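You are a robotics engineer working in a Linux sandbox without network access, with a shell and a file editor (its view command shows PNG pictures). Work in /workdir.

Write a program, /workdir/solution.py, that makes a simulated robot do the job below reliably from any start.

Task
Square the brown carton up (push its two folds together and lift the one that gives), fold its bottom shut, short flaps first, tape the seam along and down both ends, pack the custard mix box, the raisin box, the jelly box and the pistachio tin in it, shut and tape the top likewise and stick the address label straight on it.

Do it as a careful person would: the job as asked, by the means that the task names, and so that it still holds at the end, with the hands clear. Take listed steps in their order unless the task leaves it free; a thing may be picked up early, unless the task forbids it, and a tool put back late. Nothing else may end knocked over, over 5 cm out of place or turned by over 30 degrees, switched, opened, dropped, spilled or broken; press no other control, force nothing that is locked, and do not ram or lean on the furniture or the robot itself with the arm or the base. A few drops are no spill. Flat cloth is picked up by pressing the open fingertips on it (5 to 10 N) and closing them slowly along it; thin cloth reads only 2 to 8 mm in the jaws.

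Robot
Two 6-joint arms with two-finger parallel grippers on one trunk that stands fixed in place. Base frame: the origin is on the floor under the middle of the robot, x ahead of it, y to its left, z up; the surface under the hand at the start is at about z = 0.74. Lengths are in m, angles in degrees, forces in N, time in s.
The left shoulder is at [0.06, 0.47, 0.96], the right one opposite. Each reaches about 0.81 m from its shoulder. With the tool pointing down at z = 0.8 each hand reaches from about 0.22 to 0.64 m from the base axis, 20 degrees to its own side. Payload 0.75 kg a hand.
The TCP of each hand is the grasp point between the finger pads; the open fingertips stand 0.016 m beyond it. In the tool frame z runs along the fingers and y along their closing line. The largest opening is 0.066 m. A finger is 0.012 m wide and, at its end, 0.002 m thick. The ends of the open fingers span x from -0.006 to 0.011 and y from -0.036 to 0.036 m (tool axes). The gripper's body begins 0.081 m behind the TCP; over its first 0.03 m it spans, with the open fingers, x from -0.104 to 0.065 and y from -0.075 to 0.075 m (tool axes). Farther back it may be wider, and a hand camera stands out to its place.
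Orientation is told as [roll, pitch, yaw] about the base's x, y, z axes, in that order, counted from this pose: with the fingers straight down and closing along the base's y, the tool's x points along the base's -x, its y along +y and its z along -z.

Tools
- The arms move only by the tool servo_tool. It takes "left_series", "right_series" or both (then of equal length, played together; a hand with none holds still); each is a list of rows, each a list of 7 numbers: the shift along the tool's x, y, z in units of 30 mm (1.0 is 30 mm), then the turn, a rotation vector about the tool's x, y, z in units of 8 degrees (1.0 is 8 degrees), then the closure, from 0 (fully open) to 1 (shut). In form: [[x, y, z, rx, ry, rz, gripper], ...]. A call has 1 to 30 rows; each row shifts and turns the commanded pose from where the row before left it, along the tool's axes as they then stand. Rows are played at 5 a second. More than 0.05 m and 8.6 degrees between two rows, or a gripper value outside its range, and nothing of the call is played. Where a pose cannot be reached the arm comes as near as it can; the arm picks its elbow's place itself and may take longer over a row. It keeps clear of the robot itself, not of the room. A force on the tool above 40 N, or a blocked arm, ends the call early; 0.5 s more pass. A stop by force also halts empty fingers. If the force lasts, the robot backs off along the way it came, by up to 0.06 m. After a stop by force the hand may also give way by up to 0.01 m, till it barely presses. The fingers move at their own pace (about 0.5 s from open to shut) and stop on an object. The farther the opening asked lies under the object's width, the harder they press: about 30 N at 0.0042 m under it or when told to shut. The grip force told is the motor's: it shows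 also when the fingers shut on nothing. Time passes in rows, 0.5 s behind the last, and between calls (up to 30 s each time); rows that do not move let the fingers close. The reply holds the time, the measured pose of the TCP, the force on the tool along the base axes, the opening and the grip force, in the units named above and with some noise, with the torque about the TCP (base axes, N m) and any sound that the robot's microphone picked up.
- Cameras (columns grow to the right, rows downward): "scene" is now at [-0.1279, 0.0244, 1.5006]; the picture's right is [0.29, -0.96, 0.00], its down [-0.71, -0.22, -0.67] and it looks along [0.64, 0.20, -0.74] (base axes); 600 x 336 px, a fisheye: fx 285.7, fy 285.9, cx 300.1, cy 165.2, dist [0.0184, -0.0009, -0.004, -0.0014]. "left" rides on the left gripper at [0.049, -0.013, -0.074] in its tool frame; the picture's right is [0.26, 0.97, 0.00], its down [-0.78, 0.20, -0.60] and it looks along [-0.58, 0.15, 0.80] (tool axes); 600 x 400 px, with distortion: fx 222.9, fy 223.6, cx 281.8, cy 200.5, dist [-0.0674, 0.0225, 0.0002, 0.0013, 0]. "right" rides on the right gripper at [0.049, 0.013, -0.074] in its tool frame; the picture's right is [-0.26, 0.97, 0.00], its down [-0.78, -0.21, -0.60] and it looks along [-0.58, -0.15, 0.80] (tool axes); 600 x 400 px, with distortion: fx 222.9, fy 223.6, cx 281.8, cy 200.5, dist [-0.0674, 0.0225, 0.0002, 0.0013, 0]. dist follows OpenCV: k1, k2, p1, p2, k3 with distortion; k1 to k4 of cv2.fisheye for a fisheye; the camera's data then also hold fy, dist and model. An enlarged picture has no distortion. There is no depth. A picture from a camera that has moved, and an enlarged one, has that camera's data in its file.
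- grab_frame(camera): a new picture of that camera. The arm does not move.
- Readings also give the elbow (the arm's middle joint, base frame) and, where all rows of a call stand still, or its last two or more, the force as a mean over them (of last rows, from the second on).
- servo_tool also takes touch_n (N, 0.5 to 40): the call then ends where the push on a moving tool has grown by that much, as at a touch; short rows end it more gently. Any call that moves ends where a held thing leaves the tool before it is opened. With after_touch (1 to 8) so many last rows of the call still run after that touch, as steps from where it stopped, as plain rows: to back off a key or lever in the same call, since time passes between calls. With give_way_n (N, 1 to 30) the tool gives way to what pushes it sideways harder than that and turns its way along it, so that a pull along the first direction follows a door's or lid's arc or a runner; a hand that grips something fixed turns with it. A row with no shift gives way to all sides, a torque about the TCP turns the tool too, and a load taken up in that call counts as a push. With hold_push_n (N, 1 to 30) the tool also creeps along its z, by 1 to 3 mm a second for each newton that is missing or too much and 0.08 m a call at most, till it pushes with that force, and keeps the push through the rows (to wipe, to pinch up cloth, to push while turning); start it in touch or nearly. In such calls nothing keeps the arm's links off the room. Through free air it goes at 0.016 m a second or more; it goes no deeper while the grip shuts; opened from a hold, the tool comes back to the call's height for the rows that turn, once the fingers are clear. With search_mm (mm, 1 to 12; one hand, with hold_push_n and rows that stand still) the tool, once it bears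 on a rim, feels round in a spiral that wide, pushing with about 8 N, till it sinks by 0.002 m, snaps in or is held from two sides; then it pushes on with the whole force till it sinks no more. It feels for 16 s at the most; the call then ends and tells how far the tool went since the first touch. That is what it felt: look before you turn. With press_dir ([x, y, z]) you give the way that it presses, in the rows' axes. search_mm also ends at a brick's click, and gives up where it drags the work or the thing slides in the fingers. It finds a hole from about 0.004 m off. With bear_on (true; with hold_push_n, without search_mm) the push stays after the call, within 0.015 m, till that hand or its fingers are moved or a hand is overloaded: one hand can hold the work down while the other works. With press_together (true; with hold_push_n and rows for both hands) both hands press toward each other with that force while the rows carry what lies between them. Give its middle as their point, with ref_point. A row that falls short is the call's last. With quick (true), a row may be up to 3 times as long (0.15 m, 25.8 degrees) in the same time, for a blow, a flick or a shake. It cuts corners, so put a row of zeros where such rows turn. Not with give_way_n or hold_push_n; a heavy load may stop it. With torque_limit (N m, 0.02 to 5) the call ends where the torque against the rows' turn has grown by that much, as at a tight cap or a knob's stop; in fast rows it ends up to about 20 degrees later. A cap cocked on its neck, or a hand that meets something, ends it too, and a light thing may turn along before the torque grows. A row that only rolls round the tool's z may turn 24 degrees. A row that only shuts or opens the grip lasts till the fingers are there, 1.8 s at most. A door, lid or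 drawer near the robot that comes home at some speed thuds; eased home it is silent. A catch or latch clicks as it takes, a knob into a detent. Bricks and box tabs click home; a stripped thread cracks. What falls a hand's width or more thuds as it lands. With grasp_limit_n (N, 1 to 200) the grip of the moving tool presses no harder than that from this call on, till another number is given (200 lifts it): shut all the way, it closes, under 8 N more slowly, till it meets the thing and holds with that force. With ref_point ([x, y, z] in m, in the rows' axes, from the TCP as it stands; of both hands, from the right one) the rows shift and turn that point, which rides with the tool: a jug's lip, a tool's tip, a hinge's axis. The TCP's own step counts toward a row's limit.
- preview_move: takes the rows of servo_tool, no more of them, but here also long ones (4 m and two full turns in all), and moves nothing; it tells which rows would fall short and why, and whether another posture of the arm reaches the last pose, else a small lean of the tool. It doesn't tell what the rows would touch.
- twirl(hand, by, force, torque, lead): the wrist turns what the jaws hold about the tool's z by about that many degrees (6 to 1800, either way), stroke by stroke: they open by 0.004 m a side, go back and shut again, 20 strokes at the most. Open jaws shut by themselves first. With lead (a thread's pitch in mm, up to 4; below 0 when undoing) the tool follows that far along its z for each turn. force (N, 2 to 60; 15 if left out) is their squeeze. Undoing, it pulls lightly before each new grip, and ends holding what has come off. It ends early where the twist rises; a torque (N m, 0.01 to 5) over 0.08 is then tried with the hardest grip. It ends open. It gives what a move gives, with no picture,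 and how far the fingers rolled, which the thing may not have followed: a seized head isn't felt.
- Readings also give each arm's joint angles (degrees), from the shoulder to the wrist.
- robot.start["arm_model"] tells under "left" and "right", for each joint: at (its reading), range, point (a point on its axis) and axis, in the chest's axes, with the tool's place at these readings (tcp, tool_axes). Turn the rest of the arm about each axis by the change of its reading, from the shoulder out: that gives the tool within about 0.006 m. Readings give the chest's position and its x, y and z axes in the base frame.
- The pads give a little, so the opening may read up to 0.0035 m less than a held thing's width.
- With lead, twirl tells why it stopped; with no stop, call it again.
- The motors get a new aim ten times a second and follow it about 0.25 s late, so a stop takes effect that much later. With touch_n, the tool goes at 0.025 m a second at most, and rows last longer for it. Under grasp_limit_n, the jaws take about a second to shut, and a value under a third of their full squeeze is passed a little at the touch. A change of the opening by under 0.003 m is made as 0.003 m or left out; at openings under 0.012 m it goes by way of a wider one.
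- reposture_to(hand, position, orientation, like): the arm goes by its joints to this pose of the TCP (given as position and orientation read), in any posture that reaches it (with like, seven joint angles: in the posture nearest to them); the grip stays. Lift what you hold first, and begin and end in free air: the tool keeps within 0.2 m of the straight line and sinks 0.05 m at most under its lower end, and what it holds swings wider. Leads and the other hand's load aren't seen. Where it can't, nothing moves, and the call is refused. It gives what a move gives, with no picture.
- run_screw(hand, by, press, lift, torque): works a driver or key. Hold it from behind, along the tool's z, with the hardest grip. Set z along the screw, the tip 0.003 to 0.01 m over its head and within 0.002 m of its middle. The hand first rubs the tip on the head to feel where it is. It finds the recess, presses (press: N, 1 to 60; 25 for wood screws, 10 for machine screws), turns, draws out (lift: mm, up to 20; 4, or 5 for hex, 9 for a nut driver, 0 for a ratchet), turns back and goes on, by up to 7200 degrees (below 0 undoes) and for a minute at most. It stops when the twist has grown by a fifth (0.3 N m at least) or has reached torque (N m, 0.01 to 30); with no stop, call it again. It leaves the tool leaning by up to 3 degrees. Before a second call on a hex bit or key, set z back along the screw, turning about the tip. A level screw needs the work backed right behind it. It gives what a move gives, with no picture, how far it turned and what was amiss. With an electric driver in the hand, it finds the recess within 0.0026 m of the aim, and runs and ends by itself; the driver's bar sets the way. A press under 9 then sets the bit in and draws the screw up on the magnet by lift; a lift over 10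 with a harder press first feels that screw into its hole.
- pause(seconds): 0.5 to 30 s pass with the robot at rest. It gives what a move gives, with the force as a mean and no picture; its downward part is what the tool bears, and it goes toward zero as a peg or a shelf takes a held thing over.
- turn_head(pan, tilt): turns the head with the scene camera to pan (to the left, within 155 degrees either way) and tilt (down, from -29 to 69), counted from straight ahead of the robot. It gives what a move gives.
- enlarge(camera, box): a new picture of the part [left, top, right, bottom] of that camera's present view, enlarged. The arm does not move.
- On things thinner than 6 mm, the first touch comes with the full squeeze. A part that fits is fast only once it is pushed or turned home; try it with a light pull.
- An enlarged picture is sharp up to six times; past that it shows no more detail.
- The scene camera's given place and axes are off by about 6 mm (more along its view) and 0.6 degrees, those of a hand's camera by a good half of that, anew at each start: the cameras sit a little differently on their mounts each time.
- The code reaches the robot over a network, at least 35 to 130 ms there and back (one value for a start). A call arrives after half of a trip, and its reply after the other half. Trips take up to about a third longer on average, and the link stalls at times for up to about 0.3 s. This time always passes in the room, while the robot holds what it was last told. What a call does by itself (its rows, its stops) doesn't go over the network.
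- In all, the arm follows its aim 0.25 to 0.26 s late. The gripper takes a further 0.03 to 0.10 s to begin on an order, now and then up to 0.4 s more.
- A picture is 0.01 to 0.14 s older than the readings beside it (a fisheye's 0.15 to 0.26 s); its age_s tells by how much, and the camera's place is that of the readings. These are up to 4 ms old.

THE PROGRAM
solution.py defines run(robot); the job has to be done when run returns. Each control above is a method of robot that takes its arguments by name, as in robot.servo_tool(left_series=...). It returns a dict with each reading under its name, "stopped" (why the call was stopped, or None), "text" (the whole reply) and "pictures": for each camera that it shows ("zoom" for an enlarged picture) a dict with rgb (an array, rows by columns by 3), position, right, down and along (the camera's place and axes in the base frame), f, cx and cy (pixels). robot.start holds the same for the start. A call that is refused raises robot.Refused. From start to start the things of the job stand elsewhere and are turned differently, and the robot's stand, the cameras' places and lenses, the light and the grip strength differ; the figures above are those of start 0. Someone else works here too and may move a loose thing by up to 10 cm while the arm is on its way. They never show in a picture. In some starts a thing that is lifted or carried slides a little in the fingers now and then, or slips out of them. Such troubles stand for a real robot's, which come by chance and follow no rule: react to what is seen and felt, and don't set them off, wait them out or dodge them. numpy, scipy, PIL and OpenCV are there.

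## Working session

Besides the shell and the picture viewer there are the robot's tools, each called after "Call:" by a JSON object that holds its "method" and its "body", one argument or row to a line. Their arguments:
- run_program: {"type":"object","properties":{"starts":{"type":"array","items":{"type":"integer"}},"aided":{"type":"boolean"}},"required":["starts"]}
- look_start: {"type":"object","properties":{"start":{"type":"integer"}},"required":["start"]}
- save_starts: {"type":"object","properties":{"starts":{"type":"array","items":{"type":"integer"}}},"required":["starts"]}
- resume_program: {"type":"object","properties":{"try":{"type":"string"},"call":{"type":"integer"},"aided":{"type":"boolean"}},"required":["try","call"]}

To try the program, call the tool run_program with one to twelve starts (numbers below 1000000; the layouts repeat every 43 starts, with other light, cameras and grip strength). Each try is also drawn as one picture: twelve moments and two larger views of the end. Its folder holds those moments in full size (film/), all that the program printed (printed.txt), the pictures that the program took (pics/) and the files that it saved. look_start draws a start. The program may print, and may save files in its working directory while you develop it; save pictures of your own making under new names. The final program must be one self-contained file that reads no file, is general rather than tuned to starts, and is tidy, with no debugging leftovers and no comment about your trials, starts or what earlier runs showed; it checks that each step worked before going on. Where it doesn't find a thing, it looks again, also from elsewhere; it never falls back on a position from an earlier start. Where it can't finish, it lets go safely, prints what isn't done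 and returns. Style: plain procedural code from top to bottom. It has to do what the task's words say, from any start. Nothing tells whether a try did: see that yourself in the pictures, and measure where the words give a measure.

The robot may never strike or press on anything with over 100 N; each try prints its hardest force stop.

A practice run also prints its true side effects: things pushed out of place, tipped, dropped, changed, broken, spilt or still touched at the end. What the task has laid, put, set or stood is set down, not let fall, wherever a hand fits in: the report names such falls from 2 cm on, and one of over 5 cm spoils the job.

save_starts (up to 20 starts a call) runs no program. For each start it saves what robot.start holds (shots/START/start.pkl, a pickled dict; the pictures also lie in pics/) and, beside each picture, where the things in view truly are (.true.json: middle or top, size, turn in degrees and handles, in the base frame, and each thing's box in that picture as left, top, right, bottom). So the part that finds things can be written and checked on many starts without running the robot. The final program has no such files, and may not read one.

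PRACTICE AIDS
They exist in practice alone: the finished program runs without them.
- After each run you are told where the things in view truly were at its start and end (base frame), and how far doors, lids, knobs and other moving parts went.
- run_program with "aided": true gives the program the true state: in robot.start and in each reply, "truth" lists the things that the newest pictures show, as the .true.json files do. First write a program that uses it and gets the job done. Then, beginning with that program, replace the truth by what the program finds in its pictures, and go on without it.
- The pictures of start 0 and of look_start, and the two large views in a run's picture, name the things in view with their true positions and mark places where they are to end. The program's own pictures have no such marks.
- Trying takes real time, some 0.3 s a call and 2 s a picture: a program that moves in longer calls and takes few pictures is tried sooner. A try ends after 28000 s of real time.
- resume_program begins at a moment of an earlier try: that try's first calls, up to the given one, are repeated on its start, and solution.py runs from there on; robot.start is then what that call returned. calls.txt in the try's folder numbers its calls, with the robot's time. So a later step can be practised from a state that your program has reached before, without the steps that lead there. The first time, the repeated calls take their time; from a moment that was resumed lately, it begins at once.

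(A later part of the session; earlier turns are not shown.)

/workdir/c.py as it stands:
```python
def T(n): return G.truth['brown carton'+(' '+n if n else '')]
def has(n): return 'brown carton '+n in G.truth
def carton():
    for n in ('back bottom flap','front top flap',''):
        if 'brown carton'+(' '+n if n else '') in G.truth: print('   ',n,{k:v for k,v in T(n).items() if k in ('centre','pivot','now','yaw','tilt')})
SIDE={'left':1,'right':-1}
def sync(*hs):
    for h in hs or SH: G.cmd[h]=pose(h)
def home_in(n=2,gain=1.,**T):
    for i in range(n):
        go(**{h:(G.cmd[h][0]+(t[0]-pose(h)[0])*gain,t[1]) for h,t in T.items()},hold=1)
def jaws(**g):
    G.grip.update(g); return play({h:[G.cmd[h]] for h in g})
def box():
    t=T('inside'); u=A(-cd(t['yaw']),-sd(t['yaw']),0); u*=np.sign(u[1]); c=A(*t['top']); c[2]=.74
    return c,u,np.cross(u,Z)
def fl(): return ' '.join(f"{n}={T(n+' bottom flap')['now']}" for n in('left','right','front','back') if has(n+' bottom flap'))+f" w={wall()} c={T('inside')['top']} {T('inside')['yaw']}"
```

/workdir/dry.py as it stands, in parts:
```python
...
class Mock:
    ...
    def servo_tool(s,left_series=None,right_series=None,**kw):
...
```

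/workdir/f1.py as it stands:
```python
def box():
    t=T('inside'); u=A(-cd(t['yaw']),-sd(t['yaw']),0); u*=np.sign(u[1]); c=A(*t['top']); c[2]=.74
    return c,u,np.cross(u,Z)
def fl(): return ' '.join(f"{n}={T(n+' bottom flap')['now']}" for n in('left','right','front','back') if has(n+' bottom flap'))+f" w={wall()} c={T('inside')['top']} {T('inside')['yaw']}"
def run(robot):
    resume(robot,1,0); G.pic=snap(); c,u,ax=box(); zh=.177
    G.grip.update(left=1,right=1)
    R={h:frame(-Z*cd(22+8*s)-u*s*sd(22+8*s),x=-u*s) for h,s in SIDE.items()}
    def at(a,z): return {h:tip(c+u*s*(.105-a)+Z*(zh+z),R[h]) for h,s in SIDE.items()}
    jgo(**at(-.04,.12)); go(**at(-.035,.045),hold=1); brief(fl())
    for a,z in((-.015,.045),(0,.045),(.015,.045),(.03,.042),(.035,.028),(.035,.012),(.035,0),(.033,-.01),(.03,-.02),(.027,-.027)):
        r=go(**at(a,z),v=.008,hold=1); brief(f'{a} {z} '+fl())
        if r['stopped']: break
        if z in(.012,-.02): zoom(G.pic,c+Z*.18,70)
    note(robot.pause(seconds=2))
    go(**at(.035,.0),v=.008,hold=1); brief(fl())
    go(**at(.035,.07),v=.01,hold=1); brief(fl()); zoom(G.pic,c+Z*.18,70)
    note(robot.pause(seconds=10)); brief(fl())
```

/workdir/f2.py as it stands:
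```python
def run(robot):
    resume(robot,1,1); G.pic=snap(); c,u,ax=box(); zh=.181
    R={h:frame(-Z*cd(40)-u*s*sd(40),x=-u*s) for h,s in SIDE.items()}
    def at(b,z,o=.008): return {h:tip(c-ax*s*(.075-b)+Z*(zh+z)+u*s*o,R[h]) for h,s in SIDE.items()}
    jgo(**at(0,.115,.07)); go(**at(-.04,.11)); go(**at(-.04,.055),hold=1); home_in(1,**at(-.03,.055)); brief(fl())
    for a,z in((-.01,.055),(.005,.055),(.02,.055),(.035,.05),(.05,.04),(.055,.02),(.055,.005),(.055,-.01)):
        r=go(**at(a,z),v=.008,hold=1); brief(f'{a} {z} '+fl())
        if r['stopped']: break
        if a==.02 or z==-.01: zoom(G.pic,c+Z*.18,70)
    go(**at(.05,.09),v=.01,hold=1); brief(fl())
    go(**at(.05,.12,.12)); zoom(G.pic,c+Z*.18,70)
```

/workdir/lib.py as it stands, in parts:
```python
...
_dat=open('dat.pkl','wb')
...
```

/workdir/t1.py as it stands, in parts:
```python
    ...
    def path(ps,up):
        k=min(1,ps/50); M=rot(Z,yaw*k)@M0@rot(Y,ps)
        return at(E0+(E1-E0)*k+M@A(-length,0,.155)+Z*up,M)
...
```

```bash
mkdir -p /workdir/old /workdir/s /workdir/x && cd /workdir && mv lib.py c.py sq.py e1.py e2.py e3.py f1.py f2.py g1.py g2.py t1.py fitk.py tail.py dry.py dl.py b.sh old/ && cat > s/10_base.py <<'E'
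import cv2
import numpy as np
from scipy import ndimage, optimize
from scipy.spatial.transform import Rotation

X, Y, Z = np.eye(3)
HANDS = ('left', 'right')
SIDE = {'left': 1, 'right': -1}
TABLE = 0.74

state = {}
arms = {}


# ---------------------------------------------------------------- geometry

def vec(*values):
    return np.array(values, float)


def unit(v):
    return v / np.linalg.norm(v)


def sin(degrees):
    return np.sin(np.radians(degrees))


def cos(degrees):
    return np.cos(np.radians(degrees))


def rot(axis, degrees):
    return Rotation.from_rotvec(unit(axis) * np.radians(degrees)).as_matrix()


def rotvec(matrix):
    return np.degrees(Rotation.from_matrix(matrix).as_rotvec())


def heading(v):
    return np.degrees(np.arctan2(v[1], v[0]))


def wrap(degrees, period=360):
    return (degrees + period / 2) % period - period / 2


def tool_axes(z, x):
    """Tool axes with the fingers along z and the camera's side towards x."""
    z = unit(z)
    x = unit(x - z * (z @ x))
    return np.column_stack([x, np.cross(z, x), z])


# ---------------------------------------------------------------- arm model
# A pose is (place of the fingertips, tool axes).

DOWN = np.diag([-1.0, 1.0, -1.0])
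UPPER_ARM, FOREARM, HAND, TIP = 0.3059, 0.3, 0.2157, 0.016
JOINT_LOW = vec(-172, -102, 5, -172, -103, -172)
JOINT_HIGH = vec(172, 68, 175, 172, 124, 172)
JOINT_LAG = vec(0.15, 0.65, 0.35, 0.3, 0.3, 0.3)
JOINT_STIFFNESS = vec(68, 240, 220, 55, 70, 10)


def shoulder(hand):
    return vec(0.06, 0.47 * SIDE[hand], 0.96)


def joint_signs(hand):
    return vec(-SIDE[hand], 1, 1, -SIDE[hand], 1, -SIDE[hand])


def chain(hand, joints):
    """Pose, joint axes and points on those axes at these joint angles."""
    q = joints * joint_signs(hand)
    waist = rot(Z, q[0])
    elbow = shoulder(hand) + waist @ rot(Y, q[1] + 11.31) @ Z * UPPER_ARM
    forearm = waist @ rot(Y, q[1] + q[2] - 90)
    wrist = elbow + forearm @ X * FOREARM
    bent = forearm @ rot(X, q[3]) @ rot(Y, q[4])
    axes = np.array([Z, waist @ Y, waist @ Y, forearm @ X, bent @ Y, bent @ X])
    points = np.array([shoulder(hand), shoulder(hand), elbow, wrist, wrist, wrist])
    pose = (wrist + bent @ X * HAND, bent @ rot(X, q[5]) @ rot(Y, -90) @ DOWN)
    return pose, axes * joint_signs(hand)[:, None], points


def solve(hand, pose, near=None):
    """Joint angles for a pose: nearest to `near`, else with the wrist bent down."""
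    wrist = pose[0] - HAND * pose[1][:, 2] - shoulder(hand)
    out, far = np.hypot(wrist[0], wrist[1]), np.linalg.norm(wrist)
    if far > UPPER_ARM + FOREARM - 0.004:
        return None
    lean = np.arctan2(out, wrist[2]) - np.arccos(
        (UPPER_ARM ** 2 + far ** 2 - FOREARM ** 2) / (2 * UPPER_ARM * far))
    pitch = np.degrees(np.arctan2(UPPER_ARM * np.cos(lean) - wrist[2], out - UPPER_ARM * np.sin(lean)))
    lift = np.degrees(lean) - 11.31
    rest = (rot(Z, heading(wrist)) @ rot(Y, pitch)).T @ pose[1] @ DOWN @ rot(Y, 90)
    roll, bend, twist = Rotation.from_matrix(rest).as_euler('XYX', degrees=True)
    q = vec(heading(wrist), lift, pitch + 90 - lift, roll, bend, twist) * joint_signs(hand)
    if near is None:
        return q
    both = [near + wrap(c - near) for c in (q, q * vec(1, 1, 1, 1, -1, 1) + vec(0, 0, 0, 180, 0, 180))]
    return min(both, key=lambda c: np.abs(c - near).sum())


def allowed(joints):
    return joints is not None and (joints > JOINT_LOW).all() and (joints < JOINT_HIGH).all()


# ---------------------------------------------------------------- moving

def note(reply):
    state['reply'] = reply
    return reply


def read_joints(hand):
    return np.delete(state['reply'][hand + '_joint angles'], 2)


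def read_pose(hand):
    axes = Rotation.from_euler('xyz', state['reply'][hand + '_orientation'], degrees=True).as_matrix() @ DOWN
    return vec(*state['reply'][hand + '_position']) + axes[:, 2] * TIP, axes


def read_gap(hand):
    return state['reply'][hand + '_finger_gap']


def read_force(hand):
    return vec(*state['reply'][hand + '_force'])


def rest_at_reading(hand):
    arms[hand].update(aim=read_pose(hand), sent=read_pose(hand), joints=read_joints(hand), way=np.zeros(6))


def wake_up(robot):
    state['robot'] = robot
    note(robot.start)
    for hand in HANDS:
        arms[hand] = {'grip': 0.0, 'sag': np.zeros(6), 'push': np.zeros(3)}
        rest_at_reading(hand)


def step_count(a, b, speed, turn):
    steps = max(np.linalg.norm(b[0] - a[0]) / speed, np.linalg.norm(rotvec(a[1].T @ b[1])) / turn)
    return max(1, int(np.ceil(steps - 1e-6)))


def between(a, b, share):
    turn = Rotation.from_rotvec(np.radians(rotvec(a[1].T @ b[1])) * share).as_matrix()
    return a[0] + (b[0] - a[0]) * share, a[1] @ turn


def row_between(a, b, grip):
    shift = (b[0] - b[1][:, 2] * TIP) - (a[0] - a[1][:, 2] * TIP)
    return [float(v) for v in (*(a[1].T @ shift / 0.03), *(rotvec(a[1].T @ b[1]) / 8), grip)]


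def commands(hand, path, push):
    """Poses that lead the soft, sticking joints along the path while the tip pushes."""
    arm = arms[hand]
    joints, way, poses = arm['joints'], arm['way'].copy(), []
    mark = read_joints(hand) if not arm['push'].any() and not push.any() else joints
    for count, pose in enumerate(path, 1):
        joints = solve(hand, pose, joints)
        if not allowed(joints):
            raise RuntimeError(f'the {hand} hand cannot reach {np.round(pose[0], 3)}')
        moving = np.abs(joints - mark) > 0.15
        way, mark = np.where(moving, np.sign(joints - mark), way), np.where(moving, joints, mark)
        _, axes, points = chain(hand, joints)
        force = arm['push'] + (push - arm['push']) * count / len(path)
        give = np.degrees(np.cross(axes, pose[0] - points) @ force / JOINT_STIFFNESS)
        poses.append(chain(hand, joints + way * JOINT_LAG + arm['sag'] + give)[0])
    return poses, joints, way


def play(paths, free=True, push=None, **options):
    """Plays one pose a row. In free air the lag that is left is learned as sag."""
    push = {hand: (push or {}).get(hand, np.zeros(3)) for hand in paths}
    plans = {hand: commands(hand, paths[hand], push[hand]) for hand in paths}
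    rows = {hand: [] for hand in paths}
    last = {hand: arms[hand]['sent'] for hand in paths}
    for index in range(len(next(iter(paths.values())))):
        steps = max(step_count(last[hand], plans[hand][0][index], 0.046, 8.4) for hand in paths)
        for hand in paths:
            poses = [between(last[hand], plans[hand][0][index], k / steps) for k in range(steps + 1)]
            rows[hand] += [row_between(a, b, arms[hand]['grip']) for a, b in zip(poses, poses[1:])]
            last[hand] = poses[-1]
    for first in range(0, len(next(iter(rows.values()))), 30):
        series = {hand + '_series': rows[hand][first:first + 30] for hand in paths}
        reply = note(state['robot'].servo_tool(**series, **options))
        if reply['stopped']:
            for hand in paths:
                rest_at_reading(hand)
                arms[hand]['push'] = np.zeros(3)
            return False
    for hand in paths:
        arm = arms[hand]
        arm.update(aim=paths[hand][-1], sent=last[hand], joints=plans[hand][1], way=plans[hand][2], push=push[hand])
        if (free is True or free == hand) and not push[hand].any():
            arm['sag'] = arm['sag'] + 0.8 * np.clip(arm['joints'] - read_joints(hand), -2.5, 2.5)
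    return True


def as_lists(left, right):
    goals = {hand: goal for hand, goal in zip(HANDS, (left, right)) if goal is not None}
    goals = {hand: goal if isinstance(goal, list) else [goal] for hand, goal in goals.items()}
    longest = max(len(goal) for goal in goals.values())
    return {hand: goal + goal[-1:] * (longest - len(goal)) for hand, goal in goals.items()}


def move(left=None, right=None, speed=0.03, turn=7, wait=1, **options):
    """Straight lines through the given poses; speed and turn are per row."""
    goals = as_lists(left, right)
    paths = {hand: [arms[hand]['aim']] for hand in goals}
    for stage in zip(*goals.values()):
        steps = max(step_count(paths[hand][-1], goal, speed, turn) for hand, goal in zip(goals, stage))
        for hand, goal in zip(goals, stage):
            start = paths[hand][-1]
            paths[hand] += [between(start, goal, k / steps) for k in range(1, steps + 1)]
    return play({hand: path[1:] + path[-1:] * wait for hand, path in paths.items()}, **options)


def swing(left=None, right=None, turn=7, wait=1, **options):
    """Even joint motion through the given poses, which cannot run into a joint's stop."""
    goals = as_lists(left, right)
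    paths = {hand: [] for hand in goals}
    now = {hand: arms[hand]['joints'] for hand in goals}
    for stage in zip(*goals.values()):
        ends = {hand: solve(hand, goal) for hand, goal in zip(goals, stage)}
        for hand, goal in zip(goals, stage):
            if not allowed(ends[hand]):
                raise RuntimeError(f'the {hand} hand cannot reach {np.round(goal[0], 3)}')
        steps = max(max(step_count(chain(hand, now[hand])[0], goal, 0.03, turn),
                        int(np.abs(ends[hand] - now[hand]).max() / turn) + 1) for hand, goal in zip(goals, stage))
        for hand in goals:
            paths[hand] += [chain(hand, now[hand] + (ends[hand] - now[hand]) * k / steps)[0]
                            for k in range(1, steps + 1)]
        now = ends
    return play({hand: path + path[-1:] * wait for hand, path in paths.items()}, **options)


def shifted(hand, shift):
    return arms[hand]['aim'][0] + shift, arms[hand]['aim'][1]


def settle(*hands):
    """Takes out what is left of the lag, in free air."""
    for _ in range(2):
        late = [h for h in hands if np.linalg.norm(read_pose(h)[0] - arms[h]['aim'][0]) > 0.002]
        if late:
            move(**{hand: arms[hand]['aim'] for hand in late})


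def jaws(left=None, right=None, **options):
    """Sets the closure, 0 open to 1 shut, and leaves the arms as they are."""
    series = {}
    for hand, closure in zip(HANDS, (left, right)):
        if closure is not None:
            arms[hand]['grip'] = float(closure)
            series[hand + '_series'] = [[0.0] * 6 + [float(closure)]]
    if note(state['robot'].servo_tool(**series, **options))['stopped']:
        for name in series:
            rest_at_reading(name.split('_')[0])


def pause(seconds):
    note(state['robot'].pause(seconds=seconds))


# ---------------------------------------------------------------- cameras

def turn_head(pan, tilt):
    note(state['robot'].turn_head(pan=float(pan), tilt=float(tilt)))


def grab(camera):
    return note(state['robot'].grab_frame(camera=camera))['pictures'][camera]


def project(picture, points):
    offset = np.asarray(points) - picture['position']
    x, y, z = offset @ picture['right'], offset @ picture['down'], offset @ picture['along']
    k = picture.get('dist')
    if picture.get('model') == 'fisheye':
        radius = np.hypot(x, y) + 1e-12
        angle = np.arctan2(radius, z)
        scale = angle * np.polyval([k[3], k[2], k[1], k[0], 1], angle ** 2) / radius
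        a, b = x * scale, y * scale
    else:
        a, b = x / np.maximum(z, 1e-3), y / np.maximum(z, 1e-3)
        if picture.get('model') == 'radial':
            r2 = np.minimum(a * a + b * b, 6)
            scale = np.polyval([k[4], k[1], k[0], 1], r2)
            a, b = (a * scale + 2 * k[2] * a * b + k[3] * (r2 + 2 * a * a),
                    b * scale + k[2] * (r2 + 2 * b * b) + 2 * k[3] * a * b)
    return np.stack([picture['cx'] + picture['f'] * a, picture['cy'] + picture.get('fy', picture['f']) * b], -1)


def enlarge(picture, camera, point, half):
    """A sharper picture of the square round a point, `half` pixels to each side."""
    height, width = picture['rgb'].shape[:2]
    u, v = np.clip(project(picture, point), half, (width - half, height - half))
    box = [int(u - half), int(v - half), int(u + half), int(v + half)]
    return state['robot'].enlarge(camera=camera, box=box)['pictures']['zoom']
E
cat > dbg.py <<'E'

# ======== debugging layer
import pickle, traceback, copy
np.set_printoptions(precision=4, suppress=True, linewidth=220)
_log=open('log.txt','w'); _dat=open('dat.pkl','wb'); TR={}; CALL=[0]
def print(*a):
    _log.write(' '.join(str(x) for x in a)+'\n'); _log.flush()
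class Spy:
    def __init__(s,r): s.r=r; s.start=r.start; s.Refused=r.Refused; s.take(r.start)
    def take(s,r):
        if 'truth' in r: TR.update({t['name']:t for t in r['truth']})
    def __getattr__(s,n):
        def f(**k):
            dump()
            r=getattr(s.r,n)(**k); CALL[0]+=1; s.take(r)
            short=[(a,b) for a,b in r.items() if 'out of reach' in a]
            if short: print('SHORT',CALL[0],short)
            if r.get('stopped'): print('STOP',CALL[0],r['stopped'][:110])
            std=('right joints','left joints','time_s','left_','right_','chest','head','pictures','text','truth','stopped')
            o={a:b for a,b in r.items() if not a.startswith(std)}
            if o: print('   R',CALL[0],str(o)[:200])
            return r
        return f
def dump():
    if 'reply' in state:
        keep={k:v for k,v in state.items() if k not in('robot','reply') and not k.startswith('pic')}
        pickle.dump((CALL[0],copy.deepcopy(arms),{k:v for k,v in state['reply'].items() if k not in('pictures','text','arm_model')},dict(TR),keep),_dat); _dat.flush()
def brief(tag=''):
    s=f'[{CALL[0]}] {tag}'
    for h in HANDS:
        p,R=read_pose(h); c=arms[h]['aim']
        s+=f' | {h[0]} {np.round(p-Z*TABLE,3)} e={np.round((p-c[0])*1000).astype(int)} F={np.round(read_force(h)).astype(int)}'
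    print(s)
def T(n=''): return TR['brown carton'+(' '+n if n else '')]
def has(n): return 'brown carton '+n in TR
def wall():
    for n,t in TR.items():
        if 'wall' in n: return t['now'] if 'back' not in n else round(180-t['now'],1)
def fl(w='bottom'):
    return ' '.join(f"{n[0]}={T(n+f' {w} flap')['now']}" for n in('left','right','front','back') if has(n+f' {w} flap'))+f" w={wall()} c={T('inside')['top']} {T('inside')['yaw']}"
def truebox():
    t=T('inside'); u=vec(-cos(t['yaw']),-sin(t['yaw']),0); u*=np.sign(u[1]); c=vec(*t['top']); c[2]=TABLE
    return c,u,np.cross(u,Z)
def tr(*names):
    for n,t in TR.items():
        if not names or any(x in n for x in names): print('   T',{k:v for k,v in t.items() if k not in('box','shut_open','moves')})
def shot(point,half=70,cam='scene'):
    if cam!='scene' or 'pic' not in state: state['pic' if cam=='scene' else 'pic2']=grab(cam)
    return enlarge(state['pic' if cam=='scene' else 'pic2'],cam,point,half)
def restore():
    if 'SAVED' in globals():
        a,k,t=pickle.loads(bytes.fromhex(SAVED)); arms.update(a); state.update(k)
        for n,v in t.items(): TR.setdefault(n,v)
E
cat > tail.py <<'E'

def run(robot):
    robot=Spy(robot)
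    try:
        wake_up(robot); restore(); main()
    except Exception: print(traceback.format_exc()[-800:])
    dump()
    if not state.get('keep'): robot.r.turn_head(pan=150,tilt=-20)
E
cat > b.py <<'E'
#!/usr/bin/env python3
"""b.py EXPERIMENT [RUN CALL]: build solution.py; CALL counts as in the log of that run; prints the resume arguments"""
import sys,glob,pickle,os,re
def rundir(n): return glob.glob(f'/workdir/runs/{int(n):03d}_*')[0]
def load(n):
    f=open(rundir(n)+'/dat.pkl','rb'); o=[]
    while True:
        try: o.append(pickle.load(f))
        except EOFError: return o
def offset(n):
    m=re.search(r'^BASE=(\d+)',open(rundir(n)+'/solution.py').read(),re.M); return int(m.group(1)) if m else 0
def sources(): return ''.join(open(f).read()+'\n\n' for f in sorted(glob.glob('/workdir/s/*.py')))
if __name__=='__main__':
    src=sources()+open('dbg.py').read()
    for f in sys.argv[1].split(','): src+=open('x/'+f+'.py').read()
    if len(sys.argv)>2:
        d=[x for x in load(sys.argv[2]) if x[0]<=int(sys.argv[3])][-1]; base=offset(sys.argv[2])+int(sys.argv[3])
        src+=f"\nBASE={base}\nSAVED='{pickle.dumps((d[1],d[4],d[3])).hex()}'\n"; pickle.dump(d,open('/tmp/from.pkl','wb'))
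        print('resume',os.path.basename(rundir(sys.argv[2])),base)
    elif os.path.exists('/tmp/from.pkl'): os.remove('/tmp/from.pkl')
    src+=open('tail.py').read(); compile(src,'s','exec'); open('solution.py','w').write(src)
E
chmod +x b.py
cat > x/track.py <<'E'
def main():
    rng=np.random.default_rng(1); E=[]
    arms['left']['grip']=1
    for k in range(26):
        T={}
        if k%6==0: base={h:(vec(.36,.14*SIDE[h],.86)+rng.uniform(-1,1,3)*vec(.05,.03,.04),tool_axes(-Z*cos(t)-Y*SIDE[h]*sin(t),-X)) for h,t in zip(HANDS,rng.uniform(0,45,2))}
        T={h:(base[h][0]+rng.uniform(-1,1,3)*.025,base[h][1]) for h in HANDS}
        move(**T,speed=.03 if k%2 else .01); brief(k)
        if k%6==5: settle(*HANDS); brief('settled')
E
./b.py track
```

```text
(no output)
```

Call:
{"method": "run_program", "body": {
  "starts": [19,3],
  "aided": true
}}

```text
start 19: the program ran to its end; ended at 50 s after 31 calls; force stops 0; side effects: none; picture: runs/028_start19/film.png
truly, at the start (base frame, m): brown carton middle [0.397, -0.025, 0.742], turned -90.0 degrees; custard mix box middle [0.288, 0.195, 0.771], turned -87.0 degrees; brown carton inside top [0.35, -0.025, 0.818], turned -90.0 degrees; raisin box middle [0.398, 0.19, 0.765], turned -87.0 degrees; jelly box middle [0.398, 0.31, 0.764], turned -3.0 degrees; pistachio tin middle [0.288, 0.32, 0.771], turned -90.0 degrees; address label middle [0.572, 0.2, 0.815], turned -90.0 degrees; brown carton left bottom flap middle [0.31, 0.005, 0.748], turned to 0.0 degrees (shut 90.0, open 0.0); brown carton front bottom flap middle [0.306, -0.025, 0.742], turned to 0.0 degrees (shut 90.0, open 0.0); brown carton left wall middle [0.397, 0.005, 0.748], turned to 2.0 degrees (shut 90.0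, open 0.0); brown carton back bottom flap middle [0.306, -0.175, 0.751], turned to 0.0 degrees (shut 90.0, open 0.0); brown carton back wall middle [0.397, -0.175, 0.751], turned to 178.0 degrees (shut 90.0, open 0.0); brown carton left top flap middle [0.485, 0.005, 0.748], turned to 0.0 degrees (shut 90.0, open 0.0); brown carton front top flap middle [0.489, -0.025, 0.742], turned to 0.0 degrees (shut 90.0, open 0.0); brown carton back top flap middle [0.489, -0.175, 0.751], turned to 0.0 degrees (shut 90.0, open 0.0); goods board middle [0.348, 0.25, 0.745], turned -90.0 degrees
truly, at the end (base frame, m): brown carton middle [0.397, -0.025, 0.742], turned -90.0 degrees; custard mix box middle [0.288, 0.195, 0.771], turned -87.0 degrees; brown carton inside top [0.35, -0.025, 0.818], turned -90.0 degrees; raisin box middle [0.398, 0.19, 0.765], turned -87.0 degrees; jelly box middle [0.398, 0.31, 0.764], turned -3.0 degrees; pistachio tin middle [0.288, 0.32, 0.771], turned -90.0 degrees; address label middle [0.572, 0.2, 0.815], turned -90.0 degrees; brown carton back wall middle [0.397, -0.175, 0.751], turned to 178.0 degrees (shut 90.0, open 0.0); brown carton back bottom flap middle [0.306, -0.175, 0.751], turned to 0.0 degrees (shut 90.0, open 0.0); brown carton left wall middle [0.397, 0.005, 0.748], turned to 2.0 degrees (shut 90.0, open 0.0); brown carton back top flap middle [0.489, -0.175, 0.751], turned to 0.0 degrees (shut 90.0, open 0.0); goods board middle [0.348, 0.25, 0.745], turned -90.0 degrees; brown carton left top flap middle [0.485, 0.005, 0.748], turned to 0.0 degrees (shut 90.0, open 0.0); label feeder middle [0.598, 0.2, 0.777], turned -90.0 degrees; brown carton left bottom flap middle [0.31, 0.005, 0.748], turned to 0.0 degrees (shut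 90.0, open 0.0); brown carton front top flap middle [0.489, -0.025, 0.742], turned to 0.0 degrees (shut 90.0, open 0.0)
truly, parts that move: brown carton left bottom flap turns from 90 (shut) to 0 (open) degrees: 0 at the start, 0 to 0 on the way, 0 at the end; brown carton front bottom flap turns from 90 (shut) to 0 (open) degrees: 0 at the start, 0 to 0 on the way, 0 at the end; brown carton left wall turns from 90 (shut) to 0 (open) degrees: 2 at the start, 2 to 2 on the way, 2 at the end; brown carton back bottom flap turns from 90 (shut) to 0 (open) degrees: 0 at the start, 0 to 0 on the way, 0 at the end; brown carton back wall turns from 90 (shut) to 0 (open) degrees: 178 at the start, 178 to 178 on the way, 178 at the end; brown carton left top flap turns from 90 (shut) to 0 (open) degrees: 0 at the start, 0 to 0 on the way, 0 at the end; brown carton front top flap turns from 90 (shut) to 0 (open) degrees: 0 at the start, 0 to 0 on the way, 0 at the end; brown carton back top flap turns from 90 (shut) to 0 (open) degrees: 0 at the start, 0 to 0 on the way, 0 at the end

start 3: the program ran to its end; ended at 49 s after 30 calls; force stops 0; side effects: none; picture: runs/028_start3/film.png
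truly, at the start (base frame, m): brown carton middle [0.451, -0.134, 0.742], turned -98.0 degrees; custard mix box middle [0.338, 0.095, 0.771], turned -87.0 degrees; brown carton inside top [0.404, -0.127, 0.818], turned -98.0 degrees; raisin box middle [0.448, 0.09, 0.765], turned -87.0 degrees; jelly box middle [0.448, 0.21, 0.764], turned -3.0 degrees; pistachio tin middle [0.338, 0.22, 0.771], turned -90.0 degrees; address label middle [0.653, 0.081, 0.815], turned -124.0 degrees; goods board middle [0.398, 0.15, 0.745], turned -90.0 degrees; brown carton left bottom flap middle [0.369, -0.092, 0.748], turned to 0.0 degrees (shut 90.0, open 0.0); brown carton front bottom flap middle [0.361, -0.121, 0.742], turned to 0.0 degrees (shut 90.0, open 0.0); brown carton left wall middle [0.455, -0.105, 0.748], turned to 2.0 degrees (shut 90.0, open 0.0); brown carton back bottom flap middle [0.339, -0.269, 0.751], turned to 0.0 degrees (shut 90.0, open 0.0); brown carton back wall middle [0.429, -0.283, 0.751], turned to 178.0 degrees (shut 90.0, open 0.0); brown carton left top flap middle [0.542, -0.117, 0.748], turned to 0.0 degrees (shut 90.0, open 0.0); brown carton front top flap middle [0.541, -0.148, 0.742], turned to 0.0 degrees (shut 90.0, open 0.0); brown carton back top flap middle [0.519, -0.296, 0.751], turned to 0.0 degrees (shut 90.0, open 0.0)
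truly, at the end (base frame, m): brown carton middle [0.451, -0.134, 0.742], turned -98.0 degrees; custard mix box middle [0.338, 0.095, 0.771], turned -87.0 degrees; brown carton inside top [0.404, -0.127, 0.818], turned -98.0 degrees; raisin box middle [0.448, 0.09, 0.765], turned -87.0 degrees; jelly box middle [0.448, 0.21, 0.764], turned -3.0 degrees; pistachio tin middle [0.338, 0.22, 0.771], turned -90.0 degrees; address label middle [0.653, 0.081, 0.815], turned -124.0 degrees; goods board middle [0.398, 0.15, 0.745], turned -90.0 degrees; brown carton front bottom flap middle [0.361, -0.121, 0.742], turned to 0.0 degrees (shut 90.0, open 0.0); brown carton back bottom flap middle [0.339, -0.269, 0.751], turned to 0.0 degrees (shut 90.0, open 0.0); brown carton left bottom flap middle [0.369, -0.092, 0.748], turned to 0.0 degrees (shut 90.0, open 0.0); brown carton back wall middle [0.429, -0.283, 0.751], turned to 178.0 degrees (shut 90.0, open 0.0); brown carton left wall middle [0.455, -0.105, 0.748], turned to 2.0 degrees (shut 90.0, open 0.0); brown carton front top flap middle [0.541, -0.148, 0.742], turned to 0.0 degrees (shut 90.0, open 0.0); brown carton back top flap middle [0.519, -0.296, 0.751], turned to 0.0 degrees (shut 90.0, open 0.0); brown carton left top flap middle [0.542, -0.117, 0.748], turned to 0.0 degrees (shut 90.0, open 0.0)
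truly, parts that move: brown carton left bottom flap turns from 90 (shut) to 0 (open) degrees: 0 at the start, 0 to 0 on the way, 0 at the end; brown carton front bottom flap turns from 90 (shut) to 0 (open) degrees: 0 at the start, 0 to 0 on the way, 0 at the end; brown carton left wall turns from 90 (shut) to 0 (open) degrees: 2 at the start, 2 to 2 on the way, 2 at the end; brown carton back bottom flap turns from 90 (shut) to 0 (open) degrees: 0 at the start, 0 to 0 on the way, 0 at the end; brown carton back wall turns from 90 (shut) to 0 (open) degrees: 178 at the start, 178 to 178 on the way, 178 at the end; brown carton left top flap turns from 90 (shut) to 0 (open) degrees: 0 at the start, 0 to 0 on the way, 0 at the end; brown carton front top flap turns from 90 (shut) to 0 (open) degrees: 0 at the start, 0 to 0 on the way, 0 at the end; brown carton back top flap turns from 90 (shut) to 0 (open) degrees: 0 at the start, 0 to 0 on the way, 0 at the end
```

```bash
cd /workdir && for r in runs/028_start19 runs/028_start3; do grep -o 'settled\|e=\[[^]]*\]' $r/log.txt | tr -d '\n' | sed 's/e=//g; s/  */ /g'; echo; done
cat > dl.py <<'E'
import sys; sys.path.insert(0,'/workdir')
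import b as B, pickle, glob, json, os
exec(B.sources())
np.set_printoptions(precision=4, suppress=True, linewidth=200)
def loadf(path):
    f=open(path,'rb'); o=[]
    while True:
        try: o.append(pickle.load(f))
        except EOFError: return o
E
python3 - <<'E'
exec(open('/workdir/dl.py').read())
for r in ('028_start19','028_start3'):
    D=loadf(f'/workdir/runs/{r}/dat.pkl')
    for h in HANDS:
        e=[];w=[]
        for n,a,rep,_,_ in D[1:]:
            q=np.delete(rep[h+'_joint angles'],2); c=solve(h,a[h]['sent'],q); e.append(c-q); w.append(a[h]['way'])
        e=np.array(e);w=np.array(w)
        o=[]
        for j in range(6):
            M=np.c_[w[:,j],np.ones(len(w))]; s=np.linalg.lstsq(M,e[:,j],rcond=None)[0]; o.append(f'{s[0]:.2f}{s[1]:+.2f}({np.std(e[:,j]-M@s):.2f})')
        print(r,h,' '.join(o))
E
```

```text
[ 1 0 -1][-1 0 0][0 1 0][1 1 0][-1 1 -1][ 0 -1 0][ 1 -1 1][ 0 0 -1][-1 1 0][-1 0 -1][-1 2 -2][-2 1 4]settled[-2 1 0][-1 0 1][ 1 -1 3][ 1 0 -1][-1 1 -1][1 1 2][1 0 1][ 1 -2 -1][-2 0 -1][1 4 2][ 1 1 -1][-2 -3 -2][ 0 -1 0][-1 2 -3]settled[ 0 -1 0][0 0 0][-1 0 0][ 2 -2 2][ 2 2 -1][0 0 1][-1 0 0][-1 -1 2][-1 -1 -2][ 0 0 -2][-2 -1 1][0 1 0][0 0 2][-1 -2 -1]settled[0 0 1][-1 0 0][2 1 4][0 0 1][-1 1 -2][-1 2 -1][ 2 -1 2][-1 0 1][0 1 0][-2 0 -1][-1 0 0][ 0 -3 -2][-2 0 -1][0 1 0]settled[ 0 0 -1][0 1 0][0 0 0][ 0 -1 1][1 0 0][ 0 -1 1]
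[ 0 0 -1][ 1 1 -1][-1 0 0][-1 0 1][-1 1 -2][-2 -1 -1][ 1 -1 1][2 0 1][0 1 0][-2 0 -1][ 0 0 -1][-2 0 0]settled[ 0 0 -1][-2 0 0][-1 -2 1][ 1 -3 -2][-1 2 -1][2 1 1][ 1 -1 1][-1 -1 -1][-1 0 0][1 1 2][-1 1 0][-2 -2 -1][0 1 0][-1 2 0]settled[0 0 0][ 0 -1 0][0 1 1][ 1 -1 2][1 1 0][-1 1 2][ 0 -1 0][-1 -1 0][ 0 1 -2][ 0 0 -1][-1 0 1][1 0 1][-1 2 -2][ 0 -2 0]settled[-1 0 -1][ 0 -2 0][ 2 -2 5][-3 0 0][0 1 0][-1 1 1][ 0 -2 0][0 0 0][-1 1 -1][-1 -1 0][0 0 1][ 0 -1 -2][-1 0 0][1 2 2]settled[0 0 0][-1 -1 0][-1 0 -1][ 0 -1 0][1 1 0][1 1 2]
028_start19 left 0.07-0.04(0.13) 0.68-0.44(0.15) 0.39+0.26(0.16) 0.23+0.27(0.22) 0.18-0.20(0.16) 0.11-0.15(0.34)
028_start19 right 0.08-0.01(0.14) 0.64-0.34(0.20) 0.34+0.00(0.20) 0.19-0.58(0.25) 0.15-0.11(0.32) 0.14+0.44(0.32)
028_start3 left 0.13-0.02(0.09) 0.65-0.24(0.11) 0.30+0.00(0.17) 0.16-0.03(0.27) 0.21-0.10(0.18) 0.21-0.07(0.30)
028_start3 right 0.10+0.07(0.07) 0.67-0.24(0.15) 0.47+0.04(0.13) 0.15-0.27(0.19) 0.29-0.15(0.20) 0.07+0.13(0.24)
```

```bash
cd /workdir && sed -i 's/^JOINT_LAG = .*/JOINT_LAG = vec(0.1, 0.66, 0.37, 0.2, 0.22, 0.15)/; s/'"'sag': np.zeros(6)"'/'"'sag': vec(0, -0.3, 0.05, 0, -0.14, 0)"'/' s/10_base.py && python3 - <<'E'
exec(open('/workdir/dl.py').read())
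im=np.full((4*300,5*380,3),255,np.uint8)
for n in range(20):
    t={}
    for f in glob.glob(f'/workdir/shots/{n}/pics/*.true.json'): t.update({x['name']:x for x in json.load(open(f))['things']})
    o=vec((n%5)*380+150,(n//5)*300+290)
    def px(p): return tuple((o+vec(-p[1],-p[0])*300).astype(int).tolist())
    def rect(c,l,w,yaw,col):
        d=vec(cos(yaw),sin(yaw)); e=vec(-d[1],d[0]); c=vec(*c[:2])
        cv2.polylines(im,[np.array([px(c+d*l*a/2+e*w*b/2) for a,b in((1,1),(1,-1),(-1,-1),(-1,1))])],True,col,1)
    cv2.line(im,px((.18,.45)),px((.18,-.7)),(0,0,0),1); cv2.circle(im,px((.06,.47)),3,(0,0,0)); cv2.circle(im,px((.06,-.47)),3,(0,0,0)); cv2.putText(im,str(n),px((.1,.03)),0,.6,(0,0,0))
    for k,x in t.items():
        if k=='brown carton':
            d=vec(cos(x['yaw']),sin(x['yaw']),0); rect(vec(*x['centre'])+d*.075,.36,.256,x['yaw'],(30,90,160)); rect(x['centre'],.21,.106,x['yaw'],(30,90,160))
        elif 'size' in x and 'centre' in x: rect(x['centre'],x['size'][0],x['size'][1],x['yaw'],(0,0,255) if 'gun' in k else (0,130,0))
        if 'gun' in k: cv2.circle(im,px(x['handles'][0]),3,(0,0,255),-1)
cv2.imwrite('/workdir/v/m.png',cv2.resize(im,None,fx=.8,fy=.8,interpolation=cv2.INTER_AREA))
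E
```

```text
(no output)
```

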